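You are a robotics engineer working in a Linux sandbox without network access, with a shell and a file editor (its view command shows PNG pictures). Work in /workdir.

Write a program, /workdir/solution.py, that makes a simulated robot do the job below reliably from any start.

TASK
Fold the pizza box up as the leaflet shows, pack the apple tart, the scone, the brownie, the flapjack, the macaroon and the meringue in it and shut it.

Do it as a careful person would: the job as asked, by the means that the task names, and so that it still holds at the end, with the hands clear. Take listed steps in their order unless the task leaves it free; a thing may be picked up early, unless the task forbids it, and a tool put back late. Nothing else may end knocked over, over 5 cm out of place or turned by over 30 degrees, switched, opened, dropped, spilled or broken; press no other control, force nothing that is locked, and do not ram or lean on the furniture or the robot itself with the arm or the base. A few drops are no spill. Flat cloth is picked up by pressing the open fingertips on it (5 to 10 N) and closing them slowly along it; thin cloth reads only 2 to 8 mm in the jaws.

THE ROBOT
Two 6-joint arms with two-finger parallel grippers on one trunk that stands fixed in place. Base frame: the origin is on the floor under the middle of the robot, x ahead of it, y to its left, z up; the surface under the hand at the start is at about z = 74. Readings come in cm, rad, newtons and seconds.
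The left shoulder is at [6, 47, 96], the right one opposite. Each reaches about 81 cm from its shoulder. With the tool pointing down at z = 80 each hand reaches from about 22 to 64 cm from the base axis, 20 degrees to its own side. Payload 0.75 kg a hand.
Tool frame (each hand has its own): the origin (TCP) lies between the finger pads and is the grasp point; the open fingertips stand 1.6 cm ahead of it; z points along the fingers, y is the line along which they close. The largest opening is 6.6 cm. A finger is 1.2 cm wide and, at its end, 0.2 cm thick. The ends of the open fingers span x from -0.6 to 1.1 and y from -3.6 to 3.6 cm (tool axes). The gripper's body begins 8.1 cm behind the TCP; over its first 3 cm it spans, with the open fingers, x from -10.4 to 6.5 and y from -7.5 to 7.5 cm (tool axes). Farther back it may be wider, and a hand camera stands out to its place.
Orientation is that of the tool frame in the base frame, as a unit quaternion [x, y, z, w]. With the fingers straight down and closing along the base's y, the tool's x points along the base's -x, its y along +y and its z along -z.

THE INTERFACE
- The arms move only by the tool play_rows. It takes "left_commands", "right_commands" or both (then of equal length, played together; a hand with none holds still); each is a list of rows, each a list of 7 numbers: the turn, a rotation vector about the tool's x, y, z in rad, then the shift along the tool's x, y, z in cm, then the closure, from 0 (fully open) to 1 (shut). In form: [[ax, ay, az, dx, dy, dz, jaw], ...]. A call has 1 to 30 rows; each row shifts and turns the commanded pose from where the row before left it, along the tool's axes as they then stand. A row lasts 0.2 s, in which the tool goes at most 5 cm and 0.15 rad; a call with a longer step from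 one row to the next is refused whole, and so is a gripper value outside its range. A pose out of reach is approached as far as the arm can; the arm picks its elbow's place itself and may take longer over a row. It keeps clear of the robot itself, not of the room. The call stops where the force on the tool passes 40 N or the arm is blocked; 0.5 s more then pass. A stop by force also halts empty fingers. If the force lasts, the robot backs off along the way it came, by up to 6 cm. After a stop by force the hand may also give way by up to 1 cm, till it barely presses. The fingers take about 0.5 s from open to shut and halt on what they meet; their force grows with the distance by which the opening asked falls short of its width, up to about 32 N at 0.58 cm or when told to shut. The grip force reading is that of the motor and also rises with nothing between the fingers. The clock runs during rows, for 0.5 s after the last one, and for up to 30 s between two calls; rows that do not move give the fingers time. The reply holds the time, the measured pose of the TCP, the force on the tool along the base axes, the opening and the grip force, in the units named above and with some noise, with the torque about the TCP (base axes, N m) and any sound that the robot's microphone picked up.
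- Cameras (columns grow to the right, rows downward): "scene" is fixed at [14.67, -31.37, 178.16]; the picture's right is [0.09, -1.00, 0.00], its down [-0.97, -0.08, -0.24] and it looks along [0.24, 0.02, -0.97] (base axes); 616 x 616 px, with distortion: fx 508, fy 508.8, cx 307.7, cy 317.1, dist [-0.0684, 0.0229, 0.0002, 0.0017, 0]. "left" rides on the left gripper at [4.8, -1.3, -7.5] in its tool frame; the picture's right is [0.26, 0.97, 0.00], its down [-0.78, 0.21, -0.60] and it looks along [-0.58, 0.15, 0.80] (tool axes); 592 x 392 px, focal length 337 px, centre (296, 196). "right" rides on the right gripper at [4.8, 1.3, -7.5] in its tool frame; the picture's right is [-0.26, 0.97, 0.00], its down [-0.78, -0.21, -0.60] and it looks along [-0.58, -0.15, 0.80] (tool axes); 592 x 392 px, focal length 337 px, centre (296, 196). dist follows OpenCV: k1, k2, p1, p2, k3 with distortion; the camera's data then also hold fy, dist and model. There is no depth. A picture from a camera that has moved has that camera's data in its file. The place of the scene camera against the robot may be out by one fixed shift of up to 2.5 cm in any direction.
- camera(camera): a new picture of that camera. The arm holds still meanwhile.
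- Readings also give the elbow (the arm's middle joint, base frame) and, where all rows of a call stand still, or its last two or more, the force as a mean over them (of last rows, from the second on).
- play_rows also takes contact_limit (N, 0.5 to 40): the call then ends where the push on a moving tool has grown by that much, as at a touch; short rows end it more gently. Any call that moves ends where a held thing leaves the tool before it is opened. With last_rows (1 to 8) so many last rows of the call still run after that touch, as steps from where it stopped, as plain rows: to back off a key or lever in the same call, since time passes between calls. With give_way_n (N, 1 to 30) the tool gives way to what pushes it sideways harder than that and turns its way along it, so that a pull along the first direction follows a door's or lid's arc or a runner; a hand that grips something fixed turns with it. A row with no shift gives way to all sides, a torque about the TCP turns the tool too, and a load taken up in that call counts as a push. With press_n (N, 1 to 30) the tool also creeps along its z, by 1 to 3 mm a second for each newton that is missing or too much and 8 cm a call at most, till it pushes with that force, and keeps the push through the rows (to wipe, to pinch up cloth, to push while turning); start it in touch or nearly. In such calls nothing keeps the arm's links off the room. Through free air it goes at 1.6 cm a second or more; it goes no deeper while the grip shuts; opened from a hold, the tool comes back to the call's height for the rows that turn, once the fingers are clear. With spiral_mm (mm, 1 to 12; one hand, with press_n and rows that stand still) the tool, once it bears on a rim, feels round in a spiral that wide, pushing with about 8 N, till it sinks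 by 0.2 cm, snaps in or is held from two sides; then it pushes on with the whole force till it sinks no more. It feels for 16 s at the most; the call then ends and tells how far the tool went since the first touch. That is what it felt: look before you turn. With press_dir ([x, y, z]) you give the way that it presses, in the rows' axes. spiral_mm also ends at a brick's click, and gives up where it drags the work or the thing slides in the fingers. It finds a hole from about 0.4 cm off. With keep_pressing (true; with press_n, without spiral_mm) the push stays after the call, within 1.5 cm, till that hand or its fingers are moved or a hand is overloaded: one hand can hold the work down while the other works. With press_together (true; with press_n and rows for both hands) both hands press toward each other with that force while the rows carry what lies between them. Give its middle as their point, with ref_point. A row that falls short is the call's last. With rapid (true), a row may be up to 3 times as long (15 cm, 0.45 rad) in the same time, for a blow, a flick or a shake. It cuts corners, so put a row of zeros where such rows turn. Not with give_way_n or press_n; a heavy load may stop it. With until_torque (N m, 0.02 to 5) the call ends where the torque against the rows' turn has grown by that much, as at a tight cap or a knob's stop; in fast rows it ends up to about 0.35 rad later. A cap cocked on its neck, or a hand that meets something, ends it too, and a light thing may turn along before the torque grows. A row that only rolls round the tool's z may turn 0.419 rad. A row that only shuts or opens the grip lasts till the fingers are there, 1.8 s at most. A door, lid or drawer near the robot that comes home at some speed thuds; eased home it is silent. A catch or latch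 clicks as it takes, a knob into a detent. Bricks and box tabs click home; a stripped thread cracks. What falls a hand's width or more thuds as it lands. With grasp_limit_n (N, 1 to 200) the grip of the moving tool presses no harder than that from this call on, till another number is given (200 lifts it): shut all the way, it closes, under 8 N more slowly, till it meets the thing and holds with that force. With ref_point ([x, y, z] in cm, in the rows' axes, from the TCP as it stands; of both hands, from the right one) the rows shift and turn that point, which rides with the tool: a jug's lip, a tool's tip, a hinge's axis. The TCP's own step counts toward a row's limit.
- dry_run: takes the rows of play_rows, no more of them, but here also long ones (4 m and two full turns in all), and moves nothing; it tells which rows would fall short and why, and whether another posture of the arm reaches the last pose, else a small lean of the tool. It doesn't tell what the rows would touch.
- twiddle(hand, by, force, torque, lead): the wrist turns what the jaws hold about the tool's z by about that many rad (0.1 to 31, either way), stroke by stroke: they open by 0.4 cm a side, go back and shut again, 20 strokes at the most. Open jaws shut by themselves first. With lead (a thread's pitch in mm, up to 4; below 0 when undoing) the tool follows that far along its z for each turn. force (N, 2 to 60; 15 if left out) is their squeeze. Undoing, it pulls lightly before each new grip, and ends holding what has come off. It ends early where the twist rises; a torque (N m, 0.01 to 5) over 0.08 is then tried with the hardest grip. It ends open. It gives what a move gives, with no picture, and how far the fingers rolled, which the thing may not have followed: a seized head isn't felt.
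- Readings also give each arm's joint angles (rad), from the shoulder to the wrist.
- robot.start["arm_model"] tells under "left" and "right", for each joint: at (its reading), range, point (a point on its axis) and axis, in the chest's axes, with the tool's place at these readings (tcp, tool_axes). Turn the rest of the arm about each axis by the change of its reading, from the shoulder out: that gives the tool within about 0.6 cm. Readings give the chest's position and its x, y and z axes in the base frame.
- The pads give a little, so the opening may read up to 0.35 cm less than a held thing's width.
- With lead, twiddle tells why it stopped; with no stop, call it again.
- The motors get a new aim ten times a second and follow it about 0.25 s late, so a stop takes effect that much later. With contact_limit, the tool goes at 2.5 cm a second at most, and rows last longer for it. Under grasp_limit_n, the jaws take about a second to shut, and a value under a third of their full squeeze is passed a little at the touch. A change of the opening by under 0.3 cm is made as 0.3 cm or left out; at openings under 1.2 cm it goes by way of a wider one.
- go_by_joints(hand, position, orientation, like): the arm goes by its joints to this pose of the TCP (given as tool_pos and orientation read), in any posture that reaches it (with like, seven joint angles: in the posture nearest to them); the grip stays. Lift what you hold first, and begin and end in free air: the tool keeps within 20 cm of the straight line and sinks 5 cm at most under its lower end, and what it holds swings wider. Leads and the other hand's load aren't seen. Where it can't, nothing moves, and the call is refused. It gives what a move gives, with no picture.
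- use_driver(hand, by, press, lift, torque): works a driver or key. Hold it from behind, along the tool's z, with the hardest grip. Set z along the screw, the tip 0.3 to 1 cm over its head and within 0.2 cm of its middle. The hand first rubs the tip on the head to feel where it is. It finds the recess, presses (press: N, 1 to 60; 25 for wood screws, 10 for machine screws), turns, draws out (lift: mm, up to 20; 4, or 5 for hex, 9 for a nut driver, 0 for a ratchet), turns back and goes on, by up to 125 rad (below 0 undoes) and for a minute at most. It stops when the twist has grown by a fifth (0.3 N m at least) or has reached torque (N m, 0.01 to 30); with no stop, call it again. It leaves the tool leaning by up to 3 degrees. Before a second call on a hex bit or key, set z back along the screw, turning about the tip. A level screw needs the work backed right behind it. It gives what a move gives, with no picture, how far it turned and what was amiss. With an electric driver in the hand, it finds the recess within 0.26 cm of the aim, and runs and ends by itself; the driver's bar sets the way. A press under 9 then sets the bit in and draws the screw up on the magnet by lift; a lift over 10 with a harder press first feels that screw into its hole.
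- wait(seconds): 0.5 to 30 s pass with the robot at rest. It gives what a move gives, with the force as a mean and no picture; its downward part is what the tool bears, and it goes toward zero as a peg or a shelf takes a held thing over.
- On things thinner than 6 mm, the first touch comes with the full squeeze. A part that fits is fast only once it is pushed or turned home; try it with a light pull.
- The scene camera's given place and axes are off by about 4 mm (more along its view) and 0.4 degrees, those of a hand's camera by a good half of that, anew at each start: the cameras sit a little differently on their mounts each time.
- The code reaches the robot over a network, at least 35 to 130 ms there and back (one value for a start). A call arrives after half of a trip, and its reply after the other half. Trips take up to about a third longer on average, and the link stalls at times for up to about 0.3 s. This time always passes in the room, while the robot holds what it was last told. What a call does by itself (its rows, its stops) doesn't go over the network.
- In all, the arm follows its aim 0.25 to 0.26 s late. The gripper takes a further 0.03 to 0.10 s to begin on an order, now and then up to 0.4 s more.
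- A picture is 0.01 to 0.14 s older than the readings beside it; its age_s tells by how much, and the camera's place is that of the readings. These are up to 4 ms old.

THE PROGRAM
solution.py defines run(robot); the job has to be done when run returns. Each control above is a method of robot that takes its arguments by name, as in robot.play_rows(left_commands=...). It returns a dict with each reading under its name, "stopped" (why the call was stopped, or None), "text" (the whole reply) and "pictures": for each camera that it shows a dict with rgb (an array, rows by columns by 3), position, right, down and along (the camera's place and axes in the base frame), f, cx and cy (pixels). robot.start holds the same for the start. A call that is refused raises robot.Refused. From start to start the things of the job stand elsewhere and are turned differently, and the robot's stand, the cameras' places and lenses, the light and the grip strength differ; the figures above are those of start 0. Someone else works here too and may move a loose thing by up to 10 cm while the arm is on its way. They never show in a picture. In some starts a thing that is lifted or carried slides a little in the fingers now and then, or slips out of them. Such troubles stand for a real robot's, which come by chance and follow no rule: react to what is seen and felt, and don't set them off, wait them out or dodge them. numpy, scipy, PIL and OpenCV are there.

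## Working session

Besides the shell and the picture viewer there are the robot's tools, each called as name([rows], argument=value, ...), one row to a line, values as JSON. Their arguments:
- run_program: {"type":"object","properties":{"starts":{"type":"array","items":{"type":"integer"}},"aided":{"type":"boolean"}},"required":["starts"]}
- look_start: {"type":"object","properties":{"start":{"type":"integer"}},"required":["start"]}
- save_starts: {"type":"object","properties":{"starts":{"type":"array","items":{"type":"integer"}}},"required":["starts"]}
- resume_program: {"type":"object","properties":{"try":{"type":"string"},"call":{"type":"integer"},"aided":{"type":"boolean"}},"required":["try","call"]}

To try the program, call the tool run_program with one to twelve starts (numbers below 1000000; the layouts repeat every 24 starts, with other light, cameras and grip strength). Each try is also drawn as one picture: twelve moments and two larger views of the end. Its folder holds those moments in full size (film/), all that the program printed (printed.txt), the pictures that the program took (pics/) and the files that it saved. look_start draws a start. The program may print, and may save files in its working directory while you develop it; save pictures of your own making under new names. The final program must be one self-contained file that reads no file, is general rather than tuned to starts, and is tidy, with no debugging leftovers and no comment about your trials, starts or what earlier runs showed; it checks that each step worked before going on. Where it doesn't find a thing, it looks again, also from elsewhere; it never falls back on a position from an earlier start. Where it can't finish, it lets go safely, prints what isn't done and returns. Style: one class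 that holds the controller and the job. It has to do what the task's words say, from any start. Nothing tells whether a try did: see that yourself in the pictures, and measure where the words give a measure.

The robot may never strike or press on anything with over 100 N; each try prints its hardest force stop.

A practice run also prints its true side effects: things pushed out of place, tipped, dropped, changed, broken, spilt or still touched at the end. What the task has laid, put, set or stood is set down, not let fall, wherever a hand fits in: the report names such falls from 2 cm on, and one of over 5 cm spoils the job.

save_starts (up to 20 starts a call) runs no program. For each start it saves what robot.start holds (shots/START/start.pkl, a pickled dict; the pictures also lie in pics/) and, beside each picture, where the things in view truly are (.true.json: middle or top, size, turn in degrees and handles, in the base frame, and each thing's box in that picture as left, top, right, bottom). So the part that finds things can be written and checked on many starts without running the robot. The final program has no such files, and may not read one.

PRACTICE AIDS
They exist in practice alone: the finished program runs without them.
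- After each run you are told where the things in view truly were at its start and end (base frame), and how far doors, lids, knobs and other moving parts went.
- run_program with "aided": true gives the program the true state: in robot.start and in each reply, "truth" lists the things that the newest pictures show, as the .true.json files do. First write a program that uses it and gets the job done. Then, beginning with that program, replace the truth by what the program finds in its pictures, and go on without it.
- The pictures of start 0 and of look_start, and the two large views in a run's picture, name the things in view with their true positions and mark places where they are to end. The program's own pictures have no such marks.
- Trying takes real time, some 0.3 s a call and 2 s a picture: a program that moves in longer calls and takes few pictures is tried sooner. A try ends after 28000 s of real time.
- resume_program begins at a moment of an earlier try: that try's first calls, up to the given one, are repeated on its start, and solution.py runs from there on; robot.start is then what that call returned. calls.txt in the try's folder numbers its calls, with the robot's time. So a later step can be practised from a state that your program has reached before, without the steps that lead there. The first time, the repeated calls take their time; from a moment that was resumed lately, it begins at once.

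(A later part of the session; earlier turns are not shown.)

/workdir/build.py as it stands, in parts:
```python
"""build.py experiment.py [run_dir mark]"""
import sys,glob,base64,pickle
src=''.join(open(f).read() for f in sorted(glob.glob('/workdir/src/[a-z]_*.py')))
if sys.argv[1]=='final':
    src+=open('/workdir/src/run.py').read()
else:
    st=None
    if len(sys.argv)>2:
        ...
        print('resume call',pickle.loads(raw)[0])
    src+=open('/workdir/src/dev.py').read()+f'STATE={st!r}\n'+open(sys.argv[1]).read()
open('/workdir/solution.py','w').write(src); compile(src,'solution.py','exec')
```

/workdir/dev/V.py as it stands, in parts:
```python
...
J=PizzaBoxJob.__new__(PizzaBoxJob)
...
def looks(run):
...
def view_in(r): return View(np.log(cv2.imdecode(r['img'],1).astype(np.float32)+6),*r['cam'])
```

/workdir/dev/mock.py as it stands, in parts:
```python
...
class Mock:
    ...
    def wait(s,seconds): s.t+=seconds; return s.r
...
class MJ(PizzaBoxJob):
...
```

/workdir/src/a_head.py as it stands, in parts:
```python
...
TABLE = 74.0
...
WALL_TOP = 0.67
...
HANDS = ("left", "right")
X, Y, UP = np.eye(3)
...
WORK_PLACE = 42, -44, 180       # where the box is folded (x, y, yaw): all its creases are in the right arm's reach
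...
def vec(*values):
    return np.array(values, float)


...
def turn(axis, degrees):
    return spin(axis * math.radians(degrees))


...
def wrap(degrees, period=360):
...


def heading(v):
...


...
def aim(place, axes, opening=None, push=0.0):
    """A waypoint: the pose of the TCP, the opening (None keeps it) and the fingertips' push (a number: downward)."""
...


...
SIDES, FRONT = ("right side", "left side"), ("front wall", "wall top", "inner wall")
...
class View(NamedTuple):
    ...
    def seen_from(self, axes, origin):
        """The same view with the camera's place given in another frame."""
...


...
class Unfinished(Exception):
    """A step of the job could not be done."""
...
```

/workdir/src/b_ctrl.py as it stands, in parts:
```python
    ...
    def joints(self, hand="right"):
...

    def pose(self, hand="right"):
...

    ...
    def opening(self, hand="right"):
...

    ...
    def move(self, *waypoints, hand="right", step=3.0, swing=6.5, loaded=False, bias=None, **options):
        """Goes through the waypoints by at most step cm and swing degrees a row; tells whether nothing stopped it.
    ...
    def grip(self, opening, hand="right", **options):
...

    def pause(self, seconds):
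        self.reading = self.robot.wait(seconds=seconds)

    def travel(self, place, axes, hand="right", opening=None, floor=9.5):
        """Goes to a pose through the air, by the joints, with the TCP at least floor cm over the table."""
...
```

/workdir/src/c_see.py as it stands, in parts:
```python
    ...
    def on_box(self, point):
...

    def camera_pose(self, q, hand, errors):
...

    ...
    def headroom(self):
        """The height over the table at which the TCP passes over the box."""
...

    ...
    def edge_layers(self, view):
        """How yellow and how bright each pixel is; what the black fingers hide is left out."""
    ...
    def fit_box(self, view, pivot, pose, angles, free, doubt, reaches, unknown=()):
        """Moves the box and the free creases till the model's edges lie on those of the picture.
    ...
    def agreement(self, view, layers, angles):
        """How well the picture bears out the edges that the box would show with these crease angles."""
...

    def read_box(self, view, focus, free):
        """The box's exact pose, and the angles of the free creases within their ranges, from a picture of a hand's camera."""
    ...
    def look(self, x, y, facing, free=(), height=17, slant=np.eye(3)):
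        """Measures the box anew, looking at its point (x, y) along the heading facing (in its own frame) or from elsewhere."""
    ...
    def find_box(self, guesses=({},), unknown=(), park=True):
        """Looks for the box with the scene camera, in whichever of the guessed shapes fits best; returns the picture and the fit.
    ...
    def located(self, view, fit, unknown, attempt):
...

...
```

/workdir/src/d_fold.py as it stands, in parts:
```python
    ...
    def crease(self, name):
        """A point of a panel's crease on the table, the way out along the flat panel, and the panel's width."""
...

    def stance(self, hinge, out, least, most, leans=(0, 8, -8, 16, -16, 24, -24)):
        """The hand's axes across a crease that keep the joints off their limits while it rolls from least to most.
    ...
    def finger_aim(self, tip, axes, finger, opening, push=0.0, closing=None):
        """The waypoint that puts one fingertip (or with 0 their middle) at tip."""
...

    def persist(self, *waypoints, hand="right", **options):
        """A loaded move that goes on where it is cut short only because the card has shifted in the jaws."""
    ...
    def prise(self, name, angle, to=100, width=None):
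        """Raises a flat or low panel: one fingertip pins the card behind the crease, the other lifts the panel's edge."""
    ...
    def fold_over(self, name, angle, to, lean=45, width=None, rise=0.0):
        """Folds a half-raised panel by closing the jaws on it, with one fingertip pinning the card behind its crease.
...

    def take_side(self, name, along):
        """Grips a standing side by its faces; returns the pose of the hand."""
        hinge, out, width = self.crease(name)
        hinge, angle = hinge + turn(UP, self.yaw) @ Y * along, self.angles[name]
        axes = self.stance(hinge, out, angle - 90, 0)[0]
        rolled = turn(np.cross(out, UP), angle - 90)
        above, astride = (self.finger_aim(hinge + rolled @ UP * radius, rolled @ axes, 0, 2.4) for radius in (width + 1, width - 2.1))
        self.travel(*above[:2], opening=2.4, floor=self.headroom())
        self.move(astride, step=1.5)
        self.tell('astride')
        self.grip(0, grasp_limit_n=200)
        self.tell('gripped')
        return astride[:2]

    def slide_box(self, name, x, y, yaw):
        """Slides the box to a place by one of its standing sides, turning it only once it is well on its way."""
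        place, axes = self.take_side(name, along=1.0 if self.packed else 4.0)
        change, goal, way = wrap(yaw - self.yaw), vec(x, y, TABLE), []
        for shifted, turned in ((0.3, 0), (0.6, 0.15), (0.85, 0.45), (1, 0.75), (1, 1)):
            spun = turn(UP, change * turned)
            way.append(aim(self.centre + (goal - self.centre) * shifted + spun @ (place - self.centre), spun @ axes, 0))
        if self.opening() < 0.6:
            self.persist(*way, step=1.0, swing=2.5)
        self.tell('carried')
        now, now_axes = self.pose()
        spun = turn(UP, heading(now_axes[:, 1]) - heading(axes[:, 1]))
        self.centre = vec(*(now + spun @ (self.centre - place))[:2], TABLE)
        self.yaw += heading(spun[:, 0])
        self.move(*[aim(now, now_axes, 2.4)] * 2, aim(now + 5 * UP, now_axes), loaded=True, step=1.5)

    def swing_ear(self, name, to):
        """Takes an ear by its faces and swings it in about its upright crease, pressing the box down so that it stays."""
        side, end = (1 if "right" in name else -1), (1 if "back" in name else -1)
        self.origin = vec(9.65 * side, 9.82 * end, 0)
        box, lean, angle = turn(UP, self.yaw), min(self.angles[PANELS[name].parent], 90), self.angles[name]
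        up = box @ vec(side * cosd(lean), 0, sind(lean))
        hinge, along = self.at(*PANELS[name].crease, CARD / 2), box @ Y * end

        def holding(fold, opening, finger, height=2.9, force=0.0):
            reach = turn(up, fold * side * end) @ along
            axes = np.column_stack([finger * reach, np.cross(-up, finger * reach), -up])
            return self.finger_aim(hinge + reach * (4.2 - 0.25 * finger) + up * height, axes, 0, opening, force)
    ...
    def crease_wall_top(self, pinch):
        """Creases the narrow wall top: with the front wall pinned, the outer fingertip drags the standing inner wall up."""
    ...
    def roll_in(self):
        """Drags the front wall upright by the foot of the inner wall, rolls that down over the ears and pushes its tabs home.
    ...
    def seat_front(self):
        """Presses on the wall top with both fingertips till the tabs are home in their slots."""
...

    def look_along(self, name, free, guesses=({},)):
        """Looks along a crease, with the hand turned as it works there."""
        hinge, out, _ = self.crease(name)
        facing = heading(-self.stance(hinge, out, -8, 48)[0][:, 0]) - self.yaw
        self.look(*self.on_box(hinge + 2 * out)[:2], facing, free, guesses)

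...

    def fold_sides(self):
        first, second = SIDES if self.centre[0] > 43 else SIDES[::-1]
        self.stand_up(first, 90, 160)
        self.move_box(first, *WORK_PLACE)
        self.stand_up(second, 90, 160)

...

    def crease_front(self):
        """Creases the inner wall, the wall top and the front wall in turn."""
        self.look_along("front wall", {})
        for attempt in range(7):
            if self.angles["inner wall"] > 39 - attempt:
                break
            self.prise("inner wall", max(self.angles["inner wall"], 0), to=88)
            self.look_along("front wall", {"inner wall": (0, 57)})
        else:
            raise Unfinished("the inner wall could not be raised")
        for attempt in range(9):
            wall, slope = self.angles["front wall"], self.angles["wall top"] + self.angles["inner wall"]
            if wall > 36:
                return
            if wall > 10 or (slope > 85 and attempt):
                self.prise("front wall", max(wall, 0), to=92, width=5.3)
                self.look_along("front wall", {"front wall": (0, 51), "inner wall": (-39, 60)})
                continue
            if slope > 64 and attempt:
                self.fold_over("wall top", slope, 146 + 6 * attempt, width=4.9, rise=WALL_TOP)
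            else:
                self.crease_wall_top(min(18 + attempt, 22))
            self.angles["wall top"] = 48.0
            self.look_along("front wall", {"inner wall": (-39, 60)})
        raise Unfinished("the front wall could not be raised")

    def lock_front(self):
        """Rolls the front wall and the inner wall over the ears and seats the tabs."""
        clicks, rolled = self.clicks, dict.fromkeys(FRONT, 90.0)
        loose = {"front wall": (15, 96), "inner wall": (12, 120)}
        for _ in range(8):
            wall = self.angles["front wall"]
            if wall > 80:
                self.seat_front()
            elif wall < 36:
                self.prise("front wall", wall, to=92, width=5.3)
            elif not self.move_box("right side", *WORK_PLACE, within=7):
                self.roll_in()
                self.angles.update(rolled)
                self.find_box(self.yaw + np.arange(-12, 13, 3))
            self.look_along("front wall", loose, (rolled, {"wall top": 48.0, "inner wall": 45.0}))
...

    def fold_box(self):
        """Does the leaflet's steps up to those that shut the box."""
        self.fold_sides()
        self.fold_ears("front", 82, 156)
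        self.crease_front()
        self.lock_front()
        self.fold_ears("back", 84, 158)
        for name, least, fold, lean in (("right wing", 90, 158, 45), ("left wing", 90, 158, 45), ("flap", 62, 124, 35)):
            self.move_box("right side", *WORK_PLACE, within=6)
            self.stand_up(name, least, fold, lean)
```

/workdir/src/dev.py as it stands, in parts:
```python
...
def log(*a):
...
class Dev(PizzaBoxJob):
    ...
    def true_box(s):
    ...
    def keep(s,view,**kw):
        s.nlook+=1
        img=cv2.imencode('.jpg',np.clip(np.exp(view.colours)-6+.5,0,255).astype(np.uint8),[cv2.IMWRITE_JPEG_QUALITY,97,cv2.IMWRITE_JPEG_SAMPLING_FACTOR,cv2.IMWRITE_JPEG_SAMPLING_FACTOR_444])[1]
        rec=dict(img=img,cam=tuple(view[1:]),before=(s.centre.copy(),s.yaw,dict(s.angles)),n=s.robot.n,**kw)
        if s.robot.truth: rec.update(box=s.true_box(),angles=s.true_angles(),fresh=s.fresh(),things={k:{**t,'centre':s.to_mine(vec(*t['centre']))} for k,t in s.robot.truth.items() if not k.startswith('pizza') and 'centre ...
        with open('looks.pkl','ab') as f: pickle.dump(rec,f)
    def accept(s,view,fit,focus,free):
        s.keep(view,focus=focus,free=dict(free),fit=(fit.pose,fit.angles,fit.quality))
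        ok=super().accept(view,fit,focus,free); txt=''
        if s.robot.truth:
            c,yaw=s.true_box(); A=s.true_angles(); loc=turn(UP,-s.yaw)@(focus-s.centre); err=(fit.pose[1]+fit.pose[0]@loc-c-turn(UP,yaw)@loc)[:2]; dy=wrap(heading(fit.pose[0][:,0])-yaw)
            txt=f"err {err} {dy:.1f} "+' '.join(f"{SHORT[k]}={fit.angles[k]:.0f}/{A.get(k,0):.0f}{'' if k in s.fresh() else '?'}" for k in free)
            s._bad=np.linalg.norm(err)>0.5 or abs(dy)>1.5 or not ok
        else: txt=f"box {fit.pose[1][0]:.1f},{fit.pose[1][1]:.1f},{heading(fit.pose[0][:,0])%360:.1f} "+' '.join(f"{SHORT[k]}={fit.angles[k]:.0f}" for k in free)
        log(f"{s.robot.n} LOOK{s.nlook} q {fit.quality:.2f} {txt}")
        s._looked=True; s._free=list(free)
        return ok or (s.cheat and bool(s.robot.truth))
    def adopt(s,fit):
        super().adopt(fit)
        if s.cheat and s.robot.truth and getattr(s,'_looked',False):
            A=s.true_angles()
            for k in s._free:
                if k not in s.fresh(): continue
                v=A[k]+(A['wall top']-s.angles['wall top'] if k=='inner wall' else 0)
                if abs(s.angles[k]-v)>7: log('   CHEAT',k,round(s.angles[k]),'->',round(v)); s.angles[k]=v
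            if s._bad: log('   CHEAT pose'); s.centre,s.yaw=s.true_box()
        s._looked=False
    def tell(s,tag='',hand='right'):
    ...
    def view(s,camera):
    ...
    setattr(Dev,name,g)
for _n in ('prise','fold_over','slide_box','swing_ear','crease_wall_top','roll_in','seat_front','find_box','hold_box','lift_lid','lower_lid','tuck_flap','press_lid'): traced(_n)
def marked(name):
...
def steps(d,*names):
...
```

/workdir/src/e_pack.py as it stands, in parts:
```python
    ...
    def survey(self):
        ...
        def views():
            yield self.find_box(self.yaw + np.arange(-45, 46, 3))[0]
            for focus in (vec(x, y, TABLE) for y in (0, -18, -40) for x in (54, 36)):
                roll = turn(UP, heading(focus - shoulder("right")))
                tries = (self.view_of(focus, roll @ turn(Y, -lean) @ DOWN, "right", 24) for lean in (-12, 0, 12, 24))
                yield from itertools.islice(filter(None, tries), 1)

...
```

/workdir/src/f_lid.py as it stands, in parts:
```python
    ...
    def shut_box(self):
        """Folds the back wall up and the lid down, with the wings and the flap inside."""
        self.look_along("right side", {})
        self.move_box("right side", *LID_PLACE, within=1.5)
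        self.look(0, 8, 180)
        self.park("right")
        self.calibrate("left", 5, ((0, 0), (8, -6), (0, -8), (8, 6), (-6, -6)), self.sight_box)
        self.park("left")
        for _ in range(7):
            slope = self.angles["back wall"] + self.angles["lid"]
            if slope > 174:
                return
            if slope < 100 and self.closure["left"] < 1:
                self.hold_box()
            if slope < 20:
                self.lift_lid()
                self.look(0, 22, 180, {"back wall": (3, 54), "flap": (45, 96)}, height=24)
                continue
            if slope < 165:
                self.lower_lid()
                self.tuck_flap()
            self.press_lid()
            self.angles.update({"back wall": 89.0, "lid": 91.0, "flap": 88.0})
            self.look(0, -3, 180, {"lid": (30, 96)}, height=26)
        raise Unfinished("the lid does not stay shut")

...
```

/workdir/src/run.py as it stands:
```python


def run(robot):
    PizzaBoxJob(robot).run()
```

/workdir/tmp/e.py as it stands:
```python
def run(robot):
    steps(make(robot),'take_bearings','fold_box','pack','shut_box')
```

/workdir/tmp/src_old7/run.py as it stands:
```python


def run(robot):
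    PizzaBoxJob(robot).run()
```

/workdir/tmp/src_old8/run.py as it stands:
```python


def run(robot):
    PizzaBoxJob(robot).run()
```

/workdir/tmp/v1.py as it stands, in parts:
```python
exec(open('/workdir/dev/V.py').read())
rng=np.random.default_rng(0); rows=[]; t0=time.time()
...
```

```bash
cd /workdir; python3 - <<'E'
import re
def sub(f,a,b,n=1):
    s=open(f).read(); assert s.count(a)>=1,(f,a); open(f,'w').write(s.replace(a,b) if n==0 else s.replace(a,b,n))
D='src/d_fold.py'
s=open(D).read()
i=s.index('    def take_side('); j=s.index('    def swing_ear(')
s=s[:i]+'''    def slide_box(self, name, x, y, yaw):
        """Takes a standing side by its faces and slides the box to a place, turning it only once it is well on its way."""
        hinge, out, width = self.crease(name)
        along, wide = (1.0, 3.2) if self.packed else (4.0, 4.2)
        hinge, lean = hinge + turn(UP, self.yaw) @ Y * along, self.angles[name] - 90
        rolled = turn(np.cross(out, UP), lean)
        axes = rolled @ self.stance(hinge, out, lean, 0)[0]
        above, astride = (self.finger_aim(hinge + rolled @ UP * radius, axes, 0, wide) for radius in (width + 1, width - 2.1))
        self.travel(*above[:2], opening=wide, floor=self.headroom())
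        if self.move(astride, step=1.5, contact_limit=20):
            self.tell('astride')
            self.grip(0, grasp_limit_n=200)
        self.tell('gripped')
        place, change, goal, way = astride[0], wrap(yaw - self.yaw), vec(x, y, TABLE), []
        for shifted, turned in ((0.3, 0), (0.6, 0.15), (0.85, 0.45), (1, 0.75), (1, 1)):
            spun = turn(UP, change * turned)
            way.append(aim(self.centre + (goal - self.centre) * shifted + spun @ (place - self.centre), spun @ axes, 0))
        if 0.1 < self.opening() < 0.6:
            self.persist(*way, step=1.0, swing=2.5)
        self.tell('carried')
        now, now_axes = self.pose()
        spun = turn(UP, heading(now_axes[:, 1]) - heading(axes[:, 1]))
        self.centre = vec(*(now + spun @ (self.centre - place))[:2], TABLE)
        self.yaw += heading(spun[:, 0])
        self.move(*[aim(now, now_axes, 2.4)] * 2, aim(now + 5 * UP, now_axes), loaded=True, step=1.5)

'''+s[j:]
i=s.index('    def look_along('); j=s.index('    def fold_sides(')
s=s[:i]+'''    def look_along(self, name, free=(), standing=False):
        """Looks along a crease, with the hand turned as it works there; at a standing panel a little from inside."""
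        hinge, out, _ = self.crease(name)
        facing = heading(-self.stance(hinge, out, -8, 48)[0][:, 0]) - self.yaw
        self.look(*self.on_box(hinge if standing else hinge + 2 * out)[:2], facing, free, slant=turn(np.cross(out, UP), 16 * standing))

    def stand_up(self, name, least, fold, lean=45):
        """Creases a panel so far that it stays at an angle of least or more by itself."""
        self.look_along(name)
        for _ in range(10):
            angle = self.angles[name]
            if angle >= least:
                return
            if angle < 33:
                self.prise(name, max(angle, 0), to=min(fold, 105))
                self.look_along(name, {name: (0, 72)})
            else:
                self.fold_over(name, angle, fold, lean)
                fold, least = (fold + 3, least - 2) if angle > 0.8 * least else (fold, least)
                self.look_along(name, {name: (24, 108)}, standing=True)
        raise Unfinished(f"the {name} does not stay up")

    def move_box(self, side, x, y, yaw, within=2.0):
        """Slides the box to a place unless it is near it; tells whether it had to."""
        for attempt in range(5):
            if np.linalg.norm(self.centre[:2] - (x, y)) < within and abs(wrap(self.yaw - yaw)) < 2 + within:
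                return attempt > 0
            if not attempt:
                self.find_box()
            self.slide_box(side, x, y, yaw)
            self.look_along(side, {side: (72, 102)}, standing=True)
        raise Unfinished("the box could not be slid into reach")

'''+s[j:]
i=s.index('    def crease_front('); j=s.index('    def fold_box(')
s=s[:i]+'''    def crease_front(self):
        """Creases the inner wall and the wall top."""
        self.look_along("front wall")
        for attempt in range(7):
            if self.angles["inner wall"] > 39 - attempt:
                break
            self.prise("inner wall", max(self.angles["inner wall"], 0), to=88)
            self.look_along("front wall", {"inner wall": (0, 57)})
        else:
            raise Unfinished("the inner wall could not be raised")
        for attempt in range(7):
            slope = self.angles["wall top"] + self.angles["inner wall"]
            if slope > 85 and attempt:
                return
            if slope > 64 and attempt:
                self.fold_over("wall top", slope, 146 + 6 * attempt, width=4.9, rise=WALL_TOP)
            else:
                self.crease_wall_top(min(18 + attempt, 22))
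            self.angles["wall top"] = 48.0
            self.look_along("front wall", {"inner wall": (-39, 60)})
        raise Unfinished("the wall top could not be creased")

    def lock_front(self):
        """Creases the front wall, rolls it and the inner wall over the ears and seats the tabs."""
        clicks, rolled = self.clicks, dict.fromkeys(FRONT, 90.0)
        for _ in range(16):
            wall = self.angles["front wall"]
            if wall < 33:
                self.prise("front wall", max(wall, 0), to=92, width=5.3)
                self.look_along("front wall", {"front wall": (0, 54)})
                continue
            if wall > 80 and self.clicks > clicks + 1:
                self.angles.update({name: 90.0 for name in (*SIDES, "right front ear", "left front ear")})
                return
            if wall > 80:
                self.look_along("front wall")
                self.seat_front()
            else:
                if self.move_box("right side", *WORK_PLACE, within=7):
                    self.look_along("front wall")
                self.fold_over("front wall", wall, 97, lean=30, width=5.1)
                self.angles["front wall"] = 50.0
                self.look_along("front wall", {"front wall": (39, 63)})
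                clicks = self.clicks
                self.roll_in()
            self.find_box(guesses=(rolled, {"front wall": 50.0, "wall top": 50.0, "inner wall": 45.0}))
            if self.angles["front wall"] < 80:
                self.look_along("front wall", {"front wall": (36, 66)})
        raise Unfinished("the front wall is not locked")

'''+s[j:]
open(D,'w').write(s)
sub('src/e_pack.py','self.find_box(self.yaw + np.arange(-45, 46, 3))[0]','self.find_box()[0]')
sub('src/b_ctrl.py','''        self.reading = self.robot.wait(seconds=seconds)
''','''        self.reading = self.robot.wait(seconds=seconds)
        self.clicks += self.reading["text"].count("click")
''')
F='src/f_lid.py'
sub(F,'self.look_along("right side", {})','self.look_along("right side", standing=True)')
sub(F,'''            self.angles.update({"back wall": 89.0, "lid": 91.0, "flap": 88.0})
            self.look(0, -3, 180, {"lid": (30, 96)}, height=26)
''','''            self.find_box(guesses=[{"back wall": min(slope / 2, 89.0), "lid": slope - min(slope / 2, 89.0), "flap": 85.0}
                                   for slope in range(120, 181, 15)])
            self.look(0, -3, 180, {"lid": (self.angles["lid"] - 15, self.angles["lid"] + 12)}, height=26)
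''')
V='src/dev.py'
sub(V,'def accept(s,view,fit,focus,free):','def accept(s,view,fit,focus,free,missed):')
sub(V,'super().accept(view,fit,focus,free)','super().accept(view,fit,focus,free,missed)')
sub(V,'    def adopt(s,fit):','''    def located(s,view,fit,unknown,attempt):
        s.keep(view,kind='scene',unknown=list(unknown),fit=(fit.pose,fit.angles,fit.quality),attempt=attempt,elbows={h:s.reading[h+'_elbow'] for h in HANDS})
        ok=super().located(view,fit,unknown,attempt); txt=f"box {fit.pose[1][0]:.1f},{fit.pose[1][1]:.1f},{heading(fit.pose[0][:,0])%360:.1f}"
        if s.robot.truth: c,yaw=s.true_box(); txt=f"err {(fit.pose[1]-c)[:2]} {wrap(heading(fit.pose[0][:,0])-yaw):.1f}"
        log(f"{s.robot.n} SCENE{s.nlook} a{attempt} q {fit.quality:.2f} n {len(fit.points)} {txt} Fw={fit.angles['front wall']:.0f} Lid={fit.angles['lid']+fit.angles['back wall']:.0f} {'' if ok else 'REJECTED'}")
        return ok
    def adopt(s,fit):''')
sub(V,"np.clip(np.exp(view.colours)-6+.5,0,255)","np.clip(np.nan_to_num(np.exp(view.colours)-6+.5),0,255)")
sub(V,"'roll_in','seat_front','find_box',","'roll_in','seat_front',")
E
grep -n "take_side" src/*.py; grep -h "Lid=\|Bw=" runs/091_start5[01]/log.txt | tail -12 | cut -c1-200; grep -h "inner wall\|Iw=" runs/091_start*/log.txt | grep LOOK | awk '{print $2,$4,$NF,$(NF-1)}' | tr '\n' ';' | cut -c1-3500
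```

```text
1123 tuck 158: op 3.95/2 F[-4 8 1] M[-0.1 -0. 0.1] [-2.3 -4.6 11.5][-0.9 -8.1 10.4] box 46.1,-9.8,169.9 Bw=85 Rs=90 Lbe=89 Wt=91 Lid=73 Rw=95 Fl=68 Rbe=89
1124 tuck 159: op 3.95/2 F[-4 9 3] M[0.1 0. 0. ] [-2.3 -4.5 11. ][-0.9 -8. 9.8] box 46.5,-10.3,169.5 Bw=85 Rs=90 Lbe=89 Wt=91 Lid=75 Rw=94 Fl=75 Rbe=89
1125 tuck 160: op 3.97/3 F[0 4 5] M[0.1 0. -0. ] [-2.4 -4.4 10.8][-1. -7.9 9.5] box 46.7,-10.4,169.4 Bw=86 Rs=90 Lbe=89 Wt=91 Lid=75 Rw=94 Fl=85 Rbe=89
1126 tuck 164: op 3.97/3 F[4 -1 0] M[-0. 0. 0.] [-2.3 -4.9 9.1][-0.9 -8.3 7.6] box 46.7,-10.4,169.3 Bw=86 Rs=90 Lbe=89 Wt=91 Lid=81 Rw=94 Fl=83 Rbe=89
1127 tuck 167: op 3.95/2 F[1 3 6] M[0.3 0. -0. ] [-2.3 -5. 9. ][-1. -8.2 7.3] box 46.7,-10.4,169.3 Bw=86 Rs=90 Lbe=89 Iw=88 Wt=91 Rw=94 Fl=83 Rbe=89
1128 tuck 170: op 3.95/2 F[0 2 4] M[0. 0. 0.] [-2.3 -4.9 8.9][-1. -8.1 7. ] box 46.8,-10.5,169.3 Bw=86 Rs=90 Lbe=89 Iw=88 Wt=91 Rw=94 Fl=87 Rbe=89
1129 tuck 172.5: op 3.91/1 F[2 2 10] M[-0.1 -0. 0. ] [-2.3 -4.7 8.8][-1. -7.7 6.7] box 46.8,-10.5,169.3 Bw=86 Rs=90 Lbe=89 Iw=88 Wt=91 Rw=94 Fl=87 Rbe=89
1130 rolled: op 5.04/0 F[-5 4 1] M[-0.1 -0. 0. ] [-2.6 -4.4 8.7][-0.7 -8.7 7.1] box 46.9,-10.3,167.7 Bw=90 Rs=90 Lbe=90 Iw=88 Wt=91 Rw=94 Fl=68 Rbe=90
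1131 withdrawn: op 5.04/0 F[4 -6 -1] M[-0.1 -0. 0. ] [-1.7 -5.9 11.2][0.2 -10.3 9.7] box 46.9,-10.3,167.7 Bw=90 Rs=90 Lbe=90 Wt=91 Lid=70 Rw=94 Fl=68 Rbe=90
1136 pressed: op 0.00/26 F[-1 -2 16] M[-0.1 0.1 0.1] [-0.5 -5. 5.7][-0.5 -5. 5.7] box 46.3,-9.5,164.7 Bw=90 Rs=90 Fw=89 Iw=88 Wt=91 Lid=89 Rw=94 Rbe=90
1137 off: op 0.00/26 F[1 0 -4] M[0. -0.1 -0. ] [-0.4 -4.8 11.4][-0.4 -4.8 11.4] box 46.3,-9.6,164.9 Bw=86 Rs=90 Fw=89 Iw=88 Wt=91 Lid=74 Rw=94 Fl=24 Rbe=89
1140 LOOK71 q 0.54 err [-6.74  3.79] 15.2 Lid=93/54
LOOK18 0.89 Iw=19/16 0.4;LOOK19 0.85 Iw=35/31 0.5;LOOK20 0.85 Iw=45/41 0.4;LOOK21 0.84 Iw=30/41 0.5;LOOK22 0.83 Iw=37/44 0.1;LOOK23 0.79 Iw=45/46 -0.0;LOOK24 0.77 Iw=40/46 Fw=28/21;LOOK25 0.78 Iw=34/45 Fw=47/40;LOOK26 0.89 Iw=47/46 Fw=40/40;LOOK28 0.87 Iw=45/46 Fw=41/40;LOOK29 0.84 Iw=35/46 Fw=48/41;LOOK30 0.75 Iw=73/46 Fw=75/41;LOOK32 0.84 Iw=39/46 Fw=45/40;LOOK33 0.82 Iw=72/46 Fw=47/41;LOOK34 0.77 Iw=71/46 Fw=76/41;LOOK36 0.86 Iw=45/46 Fw=41/40;LOOK22 0.76 Iw=26/14 -0.2;LOOK23 0.74 Iw=36/25 0.0;LOOK24 0.78 Iw=50/39 -0.5;LOOK25 0.73 Iw=18/39 -0.4;LOOK26 0.71 Iw=36/54 -0.1;LOOK27 0.71 Iw=40/58 -0.2;LOOK28 0.81 Iw=34/58 Fw=23/20;LOOK29 0.78 Iw=35/58 Fw=39/37;LOOK30 0.67 Iw=13/59 Fw=53/37;LOOK32 0.81 Iw=37/59 Fw=37/36;LOOK33 0.83 Iw=35/59 Fw=38/37;LOOK34 0.77 Iw=90/59 Fw=47/37;LOOK36 0.85 Iw=38/58 Fw=37/36;LOOK37 0.71 Iw=92/59 Fw=61/36;LOOK19 0.80 Iw=21/17 -0.9;LOOK20 0.81 Iw=43/35 -0.6;LOOK21 0.73 Iw=26/36 -0.6;LOOK22 0.81 Iw=38/37 -0.4;LOOK23 0.73 Iw=19/30 Fw=-1/-0;LOOK24 0.83 Iw=43/37 -0.5;LOOK25 0.86 Iw=39/37 Fw=3/3;LOOK26 0.87 Iw=38/37 Fw=21/20;LOOK27 0.89 Iw=34/31 Fw=42/49;LOOK29 0.83 Iw=17/31 Fw=53/48;LOOK30 0.90 Iw=98/100 Fw=88/90;LOOK31 0.90 Iw=98/89 Fw=88/89;LOOK17 0.68 Iw=18/19 -1.1;LOOK18 0.74 Iw=35/29 -0.9;LOOK19 0.78 Iw=46/41 -1.1;LOOK20 0.69 Iw=32/42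 -1.2;LOOK21 0.77 Iw=41/44 -0.9;LOOK22 0.77 Iw=37/44 Fw=25/20;LOOK23 0.64 Iw=38/44 Fw=43/41;LOOK24 0.78 Iw=35/44 Fw=78/41;LOOK26 0.77 Iw=112/44 Fw=41/40;LOOK27 0.82 Iw=98/104 Fw=87/90;LOOK28 0.83 Iw=98/88 Fw=87/89;LOOK19 0.79 Iw=19/16 0.4;LOOK20 0.80 Iw=29/29 0.1;LOOK21 0.81 Iw=42/40 0.2;LOOK22 0.77 Iw=29/40 0.5;LOOK23 0.76 Iw=37/44 0.1;LOOK24 0.82 Iw=40/44 0.1;LOOK25 0.81 Iw=41/44 Fw=-1/0;LOOK26 0.81 Iw=44/43 Fw=20/22;LOOK27 0.85 Iw=43/43 Fw=42/43;LOOK28 0.86 Iw=48/44 Fw=38/43;LOOK30 0.85 Iw=40/44 Fw=44/42;LOOK31 0.90 Iw=47/44 Fw=40/43;LOOK32 0.76 Iw=70/44 Fw=74/43;LOOK34 0.84 Iw=39/44 Fw=45/42;LOOK35 0.90 Iw=47/44 Fw=40/43;LOOK36 0.90 Iw=46/44 Fw=41/43;LOOK38 0.85 Iw=42/44 Fw=43/42;LOOK19 0.87 Iw=20/17 0.6;LOOK20 0.87 Iw=31/29 0.3;LOOK21 0.88 Iw=50/43 0.5;LOOK22 0.81 Iw=17/43 0.6;LOOK23 0.85 Iw=39/63 0.5;LOOK24 0.86 Iw=42/63 Fw=15/18;LOOK25 0.82 Iw=38/63 Fw=33/32;LOOK26 0.88 Iw=27/50 Fw=50/52;LOOK27 0.75 Iw=95/71 Fw=91/52;LOOK29 0.92 Iw=54/70 Fw=48/52;LOOK30 0.90 Iw=56/71 Fw=49/52;LOOK31 0.77 Iw=16/71 Fw=76/52;LOOK33 0.91 Iw=55/71 Fw=48/52;LOOK34 0.90 Iw=55/71 Fw=50/52;LOOK35 0.92 Iw=56/71 Fw=49/52;LOOK37 0.91 Iw=53/71 Fw=50/52;LOOK19 0.82 Iw=17/17 0.5;LOOK20 0.72 Iw=33/33 0.2;LOOK21 0.85 Iw=44/44 0.3;LOOK22 0.82 Iw=8/44 0.5;LOOK23 0.84 Iw=34/42 0.4;LOOK24 0.87 Iw=42/44 0.3;LOOK25 0.86 Iw=45/44 Fw=22/22;LOOK26 0.89 Iw=44/43 Fw=41/42;LOOK27 0.85 Iw=40/45 Fw=47/43;LOOK28 0.84 Iw=39/45 Fw=47/44;LOOK30 0.90 Iw=46/45 Fw=42/43;LOOK31 0.73 Iw=74/45 Fw=74/44;LOOK32 0.79 Iw=71/45 Fw=80/44;LOOK34 0.84 Iw=71/45 Fw=50/43;LOOK35 0.82 Iw=33/45 Fw=50/43;LOOK36 0.84 Iw=38/45 Fw=47/43;LOOK18 0.71 Iw=18/16 -0.8;LOOK19 0.72 Iw=30/27 -0.9;LOOK20 0.70 Iw=46/39 -0.8;LOOK21 0.69 Iw=29/39 -0.4;LOOK22 0.72 Iw=39/41 -0.6;LOOK23 0.64 Iw=12/34 Fw=0/0;LOOK24 0.66 Iw=32/38 -0.5;LOOK25 0.64 Iw=46/41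 -0.7;LOOK26 0.71 Iw=42/40 Fw=25/21;LOOK27 0.80 Iw=55/40 Fw=36/43;LOOK29 0.83 Iw=44/40 Fw=43/42;LOOK30 0.55 Iw=25/41 Fw=78/43;LOOK31 0.70 Iw=66/41 Fw=78/43;LOOK33 0.87 Iw=44/41 Fw=44/42;LOOK34 0.46 Iw=101/41 Fw=74/43;LOOK35 0.60 Iw=73/41 Fw=73/43;LOOK37 0.89 Iw=42/41 Fw=45/42;LOOK38 0.66 Iw=80/41 Fw=57/43;LOOK21 0.82 Iw=20/15 -0.3;LOOK22 0.84 Iw=38/32 -0.4;LOOK23 0.79 Iw=22/37 -0.2;LOOK24 0.81 Iw=37/39 -0.3;LOOK2
```

```bash
cd /workdir; python3 - <<'E'
D='src/d_fold.py'
s=open(D).read()
i=s.index('    def crease_front('); j=s.index('    def fold_box(')
s=s[:i]+'''    def crease_front(self):
        """Creases the inner wall, the wall top and the front wall in turn."""
        self.look_along("front wall")
        for attempt in range(7):
            if self.angles["inner wall"] > 39 - attempt:
                break
            self.prise("inner wall", max(self.angles["inner wall"], 0), to=88)
            self.look_along("front wall", {"inner wall": (0, 57)})
        else:
            raise Unfinished("the inner wall could not be raised")
        for attempt in range(11):
            wall, slope = self.angles["front wall"], self.angles["wall top"] + self.angles["inner wall"]
            if wall > 33:
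                return
            if wall > 10 or (slope > 84 and attempt):
                self.prise("front wall", max(wall, 0), to=92, width=5.3)
                self.look_along("front wall", {"front wall": (0, 54), "inner wall": (12 if wall > 10 else -15, 60)})
                continue
            if slope > 64 and attempt:
                self.fold_over("wall top", slope, 146 + 6 * attempt, width=4.9, rise=WALL_TOP)
            else:
                self.crease_wall_top(min(18 + attempt, 22))
            self.angles["wall top"] = 48.0
            self.look_along("front wall", {"inner wall": (-39, 60)})
        raise Unfinished("the front wall could not be raised")

    def lock_front(self):
        """Rolls the front wall and the inner wall over the ears and seats the tabs."""
        clicks, rolled, sprung = self.clicks, dict.fromkeys(FRONT, 90.0), dict(zip(FRONT, (50.0, 50.0, 44.0)))
        for _ in range(10):
            if self.angles["front wall"] < 80:
                if self.move_box("right side", *WORK_PLACE, within=7):
                    self.look_along("front wall")
                self.fold_over("front wall", self.angles["front wall"], 97, lean=30, width=5.1)
                self.angles.update(sprung)
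                self.look_along("front wall", {"front wall": (39, 63)})
                clicks = self.clicks
                self.roll_in()
            elif self.clicks < clicks + 2:
                self.look_along("front wall")
                self.seat_front()
            else:
                self.angles.update({name: 90.0 for name in (*SIDES, "right front ear", "left front ear")})
                return
            self.find_box(guesses=(rolled, sprung))
            if self.angles["front wall"] < 80:
                self.look_along("front wall", {"front wall": (39, 63)})
        raise Unfinished("the front wall is not locked")

'''+s[j:]
open(D,'w').write(s)
E
cat > tmp/v2.py <<'E'
exec(open('/workdir/dev/V.py').read())
from multiprocessing import Pool
def variantA(self, view, focus, free): return self.read_box(view,focus,free)
def variantB(self, view, focus, free):
    layers, doubt = self.edge_layers(view), vec(0.25, 0.25, 0.08, 0.15, 0.15, 0.6, *[5] * len(free))
    pose, angles = (turn(UP, self.yaw), self.centre), self.angles
    for reaches in ((10,6,4),(6,4,4)):
        for name, (least, most) in free.items():
            tries = [{**angles, name: angle} for angle in np.arange(least, most + 1, 3.0)]
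            angles = max(tries, key=lambda one: self.agreement(view.seen_from(*pose), layers, one))
        fit=self.fit_box(view, focus, pose, angles, list(free), doubt, reaches)
        pose,angles=fit.pose,fit.angles
    return fit
def one(a):
    k,r=a; rng=np.random.default_rng(k)
    v=view_in(r); J.centre=r['box'][0]+vec(*rng.normal(0,.2,2),0); J.yaw=r['box'][1]+rng.normal(0,.3); J.angles=dict(r['before'][2])
    free={k:((24,108) if x==(45,108) and 'ear' not in k else (72,102) if x==(60,105) else x) for k,x in r['free'].items()}
    if free.get('front wall')==(15,96):
        if r['angles']['front wall']>80: free={}; J.angles.update(dict.fromkeys(FRONT,90.))
        else: free={'front wall':(36,63)}; J.angles.update(zip(FRONT,(50.,50.,44.)))
    out=[]
    for V in (variantA,variantB):
        f=V(J,v,r['focus'],free)
        loc=turn(UP,-r['box'][1])@(r['focus']-r['box'][0]); err=(f.pose[1]+f.pose[0]@loc-r['focus'])[:2]; d={}
        for k in free:
            if k not in r['fresh']: continue
            tv=r['angles'][k]; g=f.angles[k]
            if k=='inner wall': tv+=r['angles']['wall top']; g+=f.angles['wall top']
            d[k]=(round(g),round(tv))
        out.append((f.quality,J.agreement(v.seen_from(*f.pose),J.edge_layers(v),f.angles),np.linalg.norm(err),d))
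    return r['id'][9:],out
cv2.setNumThreads(1)
R=[r for r in looks('091') if 'fit' in r and r['free']]
t0=time.time()
with Pool(2) as p: res=p.map(one,list(enumerate(R)))
pickle.dump(res,open('/workdir/tmp/v2.pkl','wb')); print(time.time()-t0,len(res))
def bad(o): return o[2]>0.5 or o[0]<0.5 or any(abs(a-b)>8 for a,b in o[3].values())
print('A',sum(bad(o[0]) for _,o in res),'B',sum(bad(o[1]) for _,o in res),'best',sum(bad(max(o,key=lambda x:x[1])) for _,o in res))
for i,o in res:
    if bad(o[0]) or bad(o[1]): print(i,*[f"| q{x[0]:.2f} a{x[1]:.0f} e{x[2]:.2f} "+' '.join(f"{k[:7]}{v}" for k,v in x[3].items())+('*' if bad(x) else '') for x in o])
E
OMP_NUM_THREADS=1 OPENBLAS_NUM_THREADS=1 python3 tmp/v2.py 2>&1 | tail -70
```

```text
138.46228337287903 450
A 38 B 36 best 36
48#4 | q0.26 a3 e0.05 left si(90, 66)* | q0.26 a-2 e0.06 left si(91, 66)*
48#10 | q0.68 a47 e0.15 right s(80, 67)* | q0.54 a45 e0.19 right s(80, 67)*
48#11 | q0.60 a37 e0.27 right s(80, 92)* | q0.60 a36 e0.30 right s(80, 92)*
48#27 | q0.84 a66 e0.78 right s(93, 92)* | q0.83 a67 e0.75 right s(93, 92)*
48#31 | q0.85 a70 e0.63 right s(93, 92)* | q0.86 a71 e0.58 right s(92, 92)*
48#35 | q0.85 a75 e0.55 right s(92, 92)* | q0.85 a75 e0.55 right s(92, 92)*
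49#6 | q0.84 a71 e0.09 left si(79, 89)* | q0.84 a94 e0.05 left si(79, 89)*
49#7 | q0.34 a32 e0.10 left si(93, 88)* | q0.60 a46 e0.51 left si(98, 88)*
49#22 | q0.76 a75 e0.19 inner w(26, 16)* | q0.86 a77 e0.10 inner w(18, 16)
50#12 | q0.69 a47 e0.45 left si(97, 87)* | q0.64 a27 e0.14 left si(87, 87)
50#28 | q0.78 a95 e0.33 right s(79, 92)* | q0.73 a71 e0.19 right s(90, 92)
50#79 | q0.38 a10 e0.39 lid(90, 48)* | q0.38 a10 e0.40 lid(90, 48)*
51#5 | q0.37 a8 e0.15 left si(88, 87)* | q0.45 a8 e0.06 left si(94, 87)*
51#6 | q0.49 a15 e0.11 left si(88, 87)* | q0.53 a16 e0.15 left si(87, 87)
51#15 | q0.43 a17 e0.27 left fr(83, 85) left si(86, 87)* | q0.57 a18 e0.18 left fr(84, 85) left si(87, 87)
51#27 | q0.47 a83 e0.06 * | q0.47 a83 e0.06 *
51#28 | q0.35 a80 e0.07 * | q0.35 a80 e0.07 *
51#39 | q0.78 a88 e0.20 right w(81, 95)* | q0.80 a89 e0.20 right w(81, 95)*
51#68 | q0.46 a43 e0.19 right s(89, 90)* | q0.46 a43 e0.20 right s(89, 90)*
51#70 | q0.46 a53 e0.18 back wa(31, 33)* | q0.47 a45 e0.13 back wa(32, 33)*
51#71 | q0.10 a-1 e0.20 lid(38, 54)* | q0.10 a-4 e0.25 lid(39, 54)*
52#7 | q0.75 a65 e0.04 right s(92, 94) | q0.71 a85 e0.06 right s(79, 94)*
52#29 | q0.85 a88 e0.62 right s(79, 92)* | q0.85 a83 e0.53 right s(91, 92)*
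52#33 | q0.78 a81 e0.60 right s(79, 91)* | q0.78 a84 e0.59 right s(79, 91)*
52#37 | q0.83 a73 e0.73 right s(90, 90)* | q0.83 a74 e0.69 right s(90, 90)*
53#13 | q0.47 a32 e0.30 left si(93, 87)* | q0.65 a24 e0.32 left si(92, 87)
53#32 | q0.83 a108 e0.92 right s(91, 91)* | q0.83 a108 e0.91 right s(91, 91)*
54#5 | q0.49 a34 e0.12 left si(90, 89)* | q0.64 a29 e0.38 left si(94, 89)
54#9 | q0.60 a16 e0.16 right s(11, 23)* | q0.55 a14 e0.16 right s(7, 23)*
54#33 | q0.78 a69 e0.59 right s(87, 89)* | q0.78 a69 e0.58 right s(87, 89)*
55#9 | q0.66 a22 e0.22 right s(18, 23) | q0.61 a22 e0.19 right s(14, 23)*
55#14 | q0.77 a29 e0.05 right f(99, 86) right s(92, 92)* | q0.77 a30 e0.07 right f(99, 86) right s(93, 92)*
56#6 | q0.62 a25 e0.14 left si(89, 87) | q0.47 a37 e0.46 left si(96, 87)*
56#34 | q0.82 a65 e0.77 right s(87, 89)* | q0.83 a66 e0.73 right s(87, 89)*
56#38 | q0.85 a62 e0.63 right s(84, 87)* | q0.83 a61 e0.60 right s(84, 87)*
57#23 | q0.84 a93 e0.02 front w(-1, 0) inner w(51, 53) | q0.52 a63 e0.18 front w(23, 0) inner w(13, 53)*
57#31 | q0.87 a119 e0.43 front w(40, 47) | q0.85 a118 e0.55 front w(38, 47)*
58#41 | q0.85 a160 e0.23 right w(81, 95)* | q0.85 a160 e0.23 right w(81, 95)*
59#7 | q0.49 a33 e0.07 right s(92, 94)* | q0.50 a33 e0.13 right s(92, 94)*
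59#20 | q0.65 a84 e0.12 inner w(29, 18)* | q0.75 a87 e0.02 inner w(22, 18)
59#21 | q0.64 a87 e0.21 inner w(38, 29)* | q0.65 a87 e0.23 inner w(38, 29)*
59#27 | q0.74 a93 e0.48 front w(39, 45) | q0.74 a92 e0.60 front w(38, 45)*
59#28 | q0.83 a81 e0.52 right s(92, 94)* | q0.83 a81 e0.50 right s(92, 94)
59#31 | q0.75 a97 e0.59 front w(37, 45)* | q0.75 a104 e0.67 front w(36, 45)*
59#32 | q0.77 a89 e0.16 front w(45, 45) | q0.78 a101 e0.56 front w(38, 45)*
```

```bash
cd /workdir; cat > tmp/m5.py <<'E'
exec(open('/workdir/dev/mock.py').read())
m=Mock(); j=MJ(m)
t=time.time(); v,f=j.find_box(); print(j.centre,j.yaw,f.quality,len(f.points),time.time()-t)
j.scene_pose={'place':v.place,'axes':v.axes}
t=time.time(); v,f=j.find_box(unknown={'right side':(0,72)},park=False); print(j.centre,j.yaw,f.quality,len(f.points),time.time()-t)
t=time.time(); v,f=j.find_box(guesses=({},dict.fromkeys(FRONT,90.))); print(j.centre,j.yaw,f.quality,len(f.points),j.angles['front wall'],time.time()-t)
j.accept=lambda *a:True; j.adopt=lambda f:None; j.find_box=lambda **k:True
j.centre=vec(42,-44,TABLE); j.yaw=180
for name in ('right side','left side','right wing','left wing','flap','front wall'):
  for st in (False,True):
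    j.look_along(name,{name:(24,30)},standing=st); c=j.camera_pose(j.joints(),'right',j.errors['right'])['place']
    h,o,_=j.crease(name); print(name,st,'camera out/up',round((c-h)@o,1),round((c-h)[2],1),np.round(j.joints(),2))
j.angles.update({'right side':90,'left side':90}); m.held['right']=0.2
j.slide_box('right side',40,-9,190); j.centre=vec(42,-44,TABLE); j.yaw=180
j.angles.update({'front wall':40,'wall top':48,'inner wall':42}); j.fold_over('front wall',40,97,lean=30,width=5.1); j.angles['front wall']=50; j.roll_in()
print(min(w[0] for w in m.worst))
E
python3 tmp/m5.py
```

```text
[ 38.9  -37.58  74.  ] 161.898081240933 0.7146892655367232 253 0.38738346099853516
[ 39.18 -37.67  74.  ] 161.9907740227747 0.6545454545454545 180 0.07893133163452148
[ 39.1  -37.66  74.  ] 162.05294517780374 0.6508379888268156 233 0.0 0.21573472023010254
right side False camera out/up 5.0 26.2 [-0.32 -0.29  2.34 -0.    1.08 -1.89]
right side True camera out/up -4.8 25.8 [-0.22  0.14  1.9  -0.07  1.39 -1.77]
left side False camera out/up -0.8 26.0 [-0.17  0.43  1.42  0.01  1.29 -1.74]
left side True camera out/up -10.8 25.9 [-0.25  0.03  2.01  0.09  0.83 -1.88]
right wing False camera out/up 4.7 25.6 [-0.97  0.28  1.67 -0.01  1.21 -2.54]
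right wing True camera out/up -4.5 26.1 [-0.76  0.54  1.26 -0.19  1.55 -2.3 ]
left wing False camera out/up 5.0 26.1 [-0.25  0.56  1.21  0.    1.37  1.32]
left wing True camera out/up -4.9 26.7 [-0.34  0.15  1.85  0.12  0.88  1.16]
flap False camera out/up -0.7 25.7 [-0.9   0.26  1.7  -0.01  1.2  -0.9 ]
flap True camera out/up -10.8 25.7 [-0.65 -0.06  2.12 -0.28  0.91 -0.49]
front wall False camera out/up 4.7 26.3 [ 0.58 -0.09  2.13  0.01  1.1   0.58]
front wall True camera out/up -4.4 26.0 [ 0.16 -0.22  2.31  0.32  1.03 -0.01]
0.47446928716002246
```

```bash
cd /workdir; python3 build.py tmp/e.py; cat > dev/sum.py <<'E'
import sys,glob,re
for f in sorted(glob.glob(f'/workdir/runs/{sys.argv[1]}*/log.txt')):
    L=open(f).read().split('\n'); steps=[]
    for l in L:
        if l.startswith('-- '):
            w=l.split(); steps.append({'prise':'p','fold_over':'f','slide_box':'S','swing_ear':'e','crease_wall_top':'w','roll_in':'R','seat_front':'T','pick':'k','hold_box':'H','lift_lid':'L','lower_lid':'W','tuck_flap':'U','press_lid':'P'}.get(w[1],'?'))
        elif l.startswith('== mark'): steps.append('|')
        elif 'CHEAT' in l: steps.append('*')
        elif 'REJECTED' in l: steps.append('x')
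        elif 'click' in l: steps.append("'"*l.count('click'))
        elif 'thud' in l: steps.append('!')
    end=[l for l in L if l.startswith(('ALL DONE','UNFINISHED','CRASH','time'))]
    print(f.split('/')[-2],''.join(steps),' '.join(end)[:90])
E
```

```text
(no output)
```

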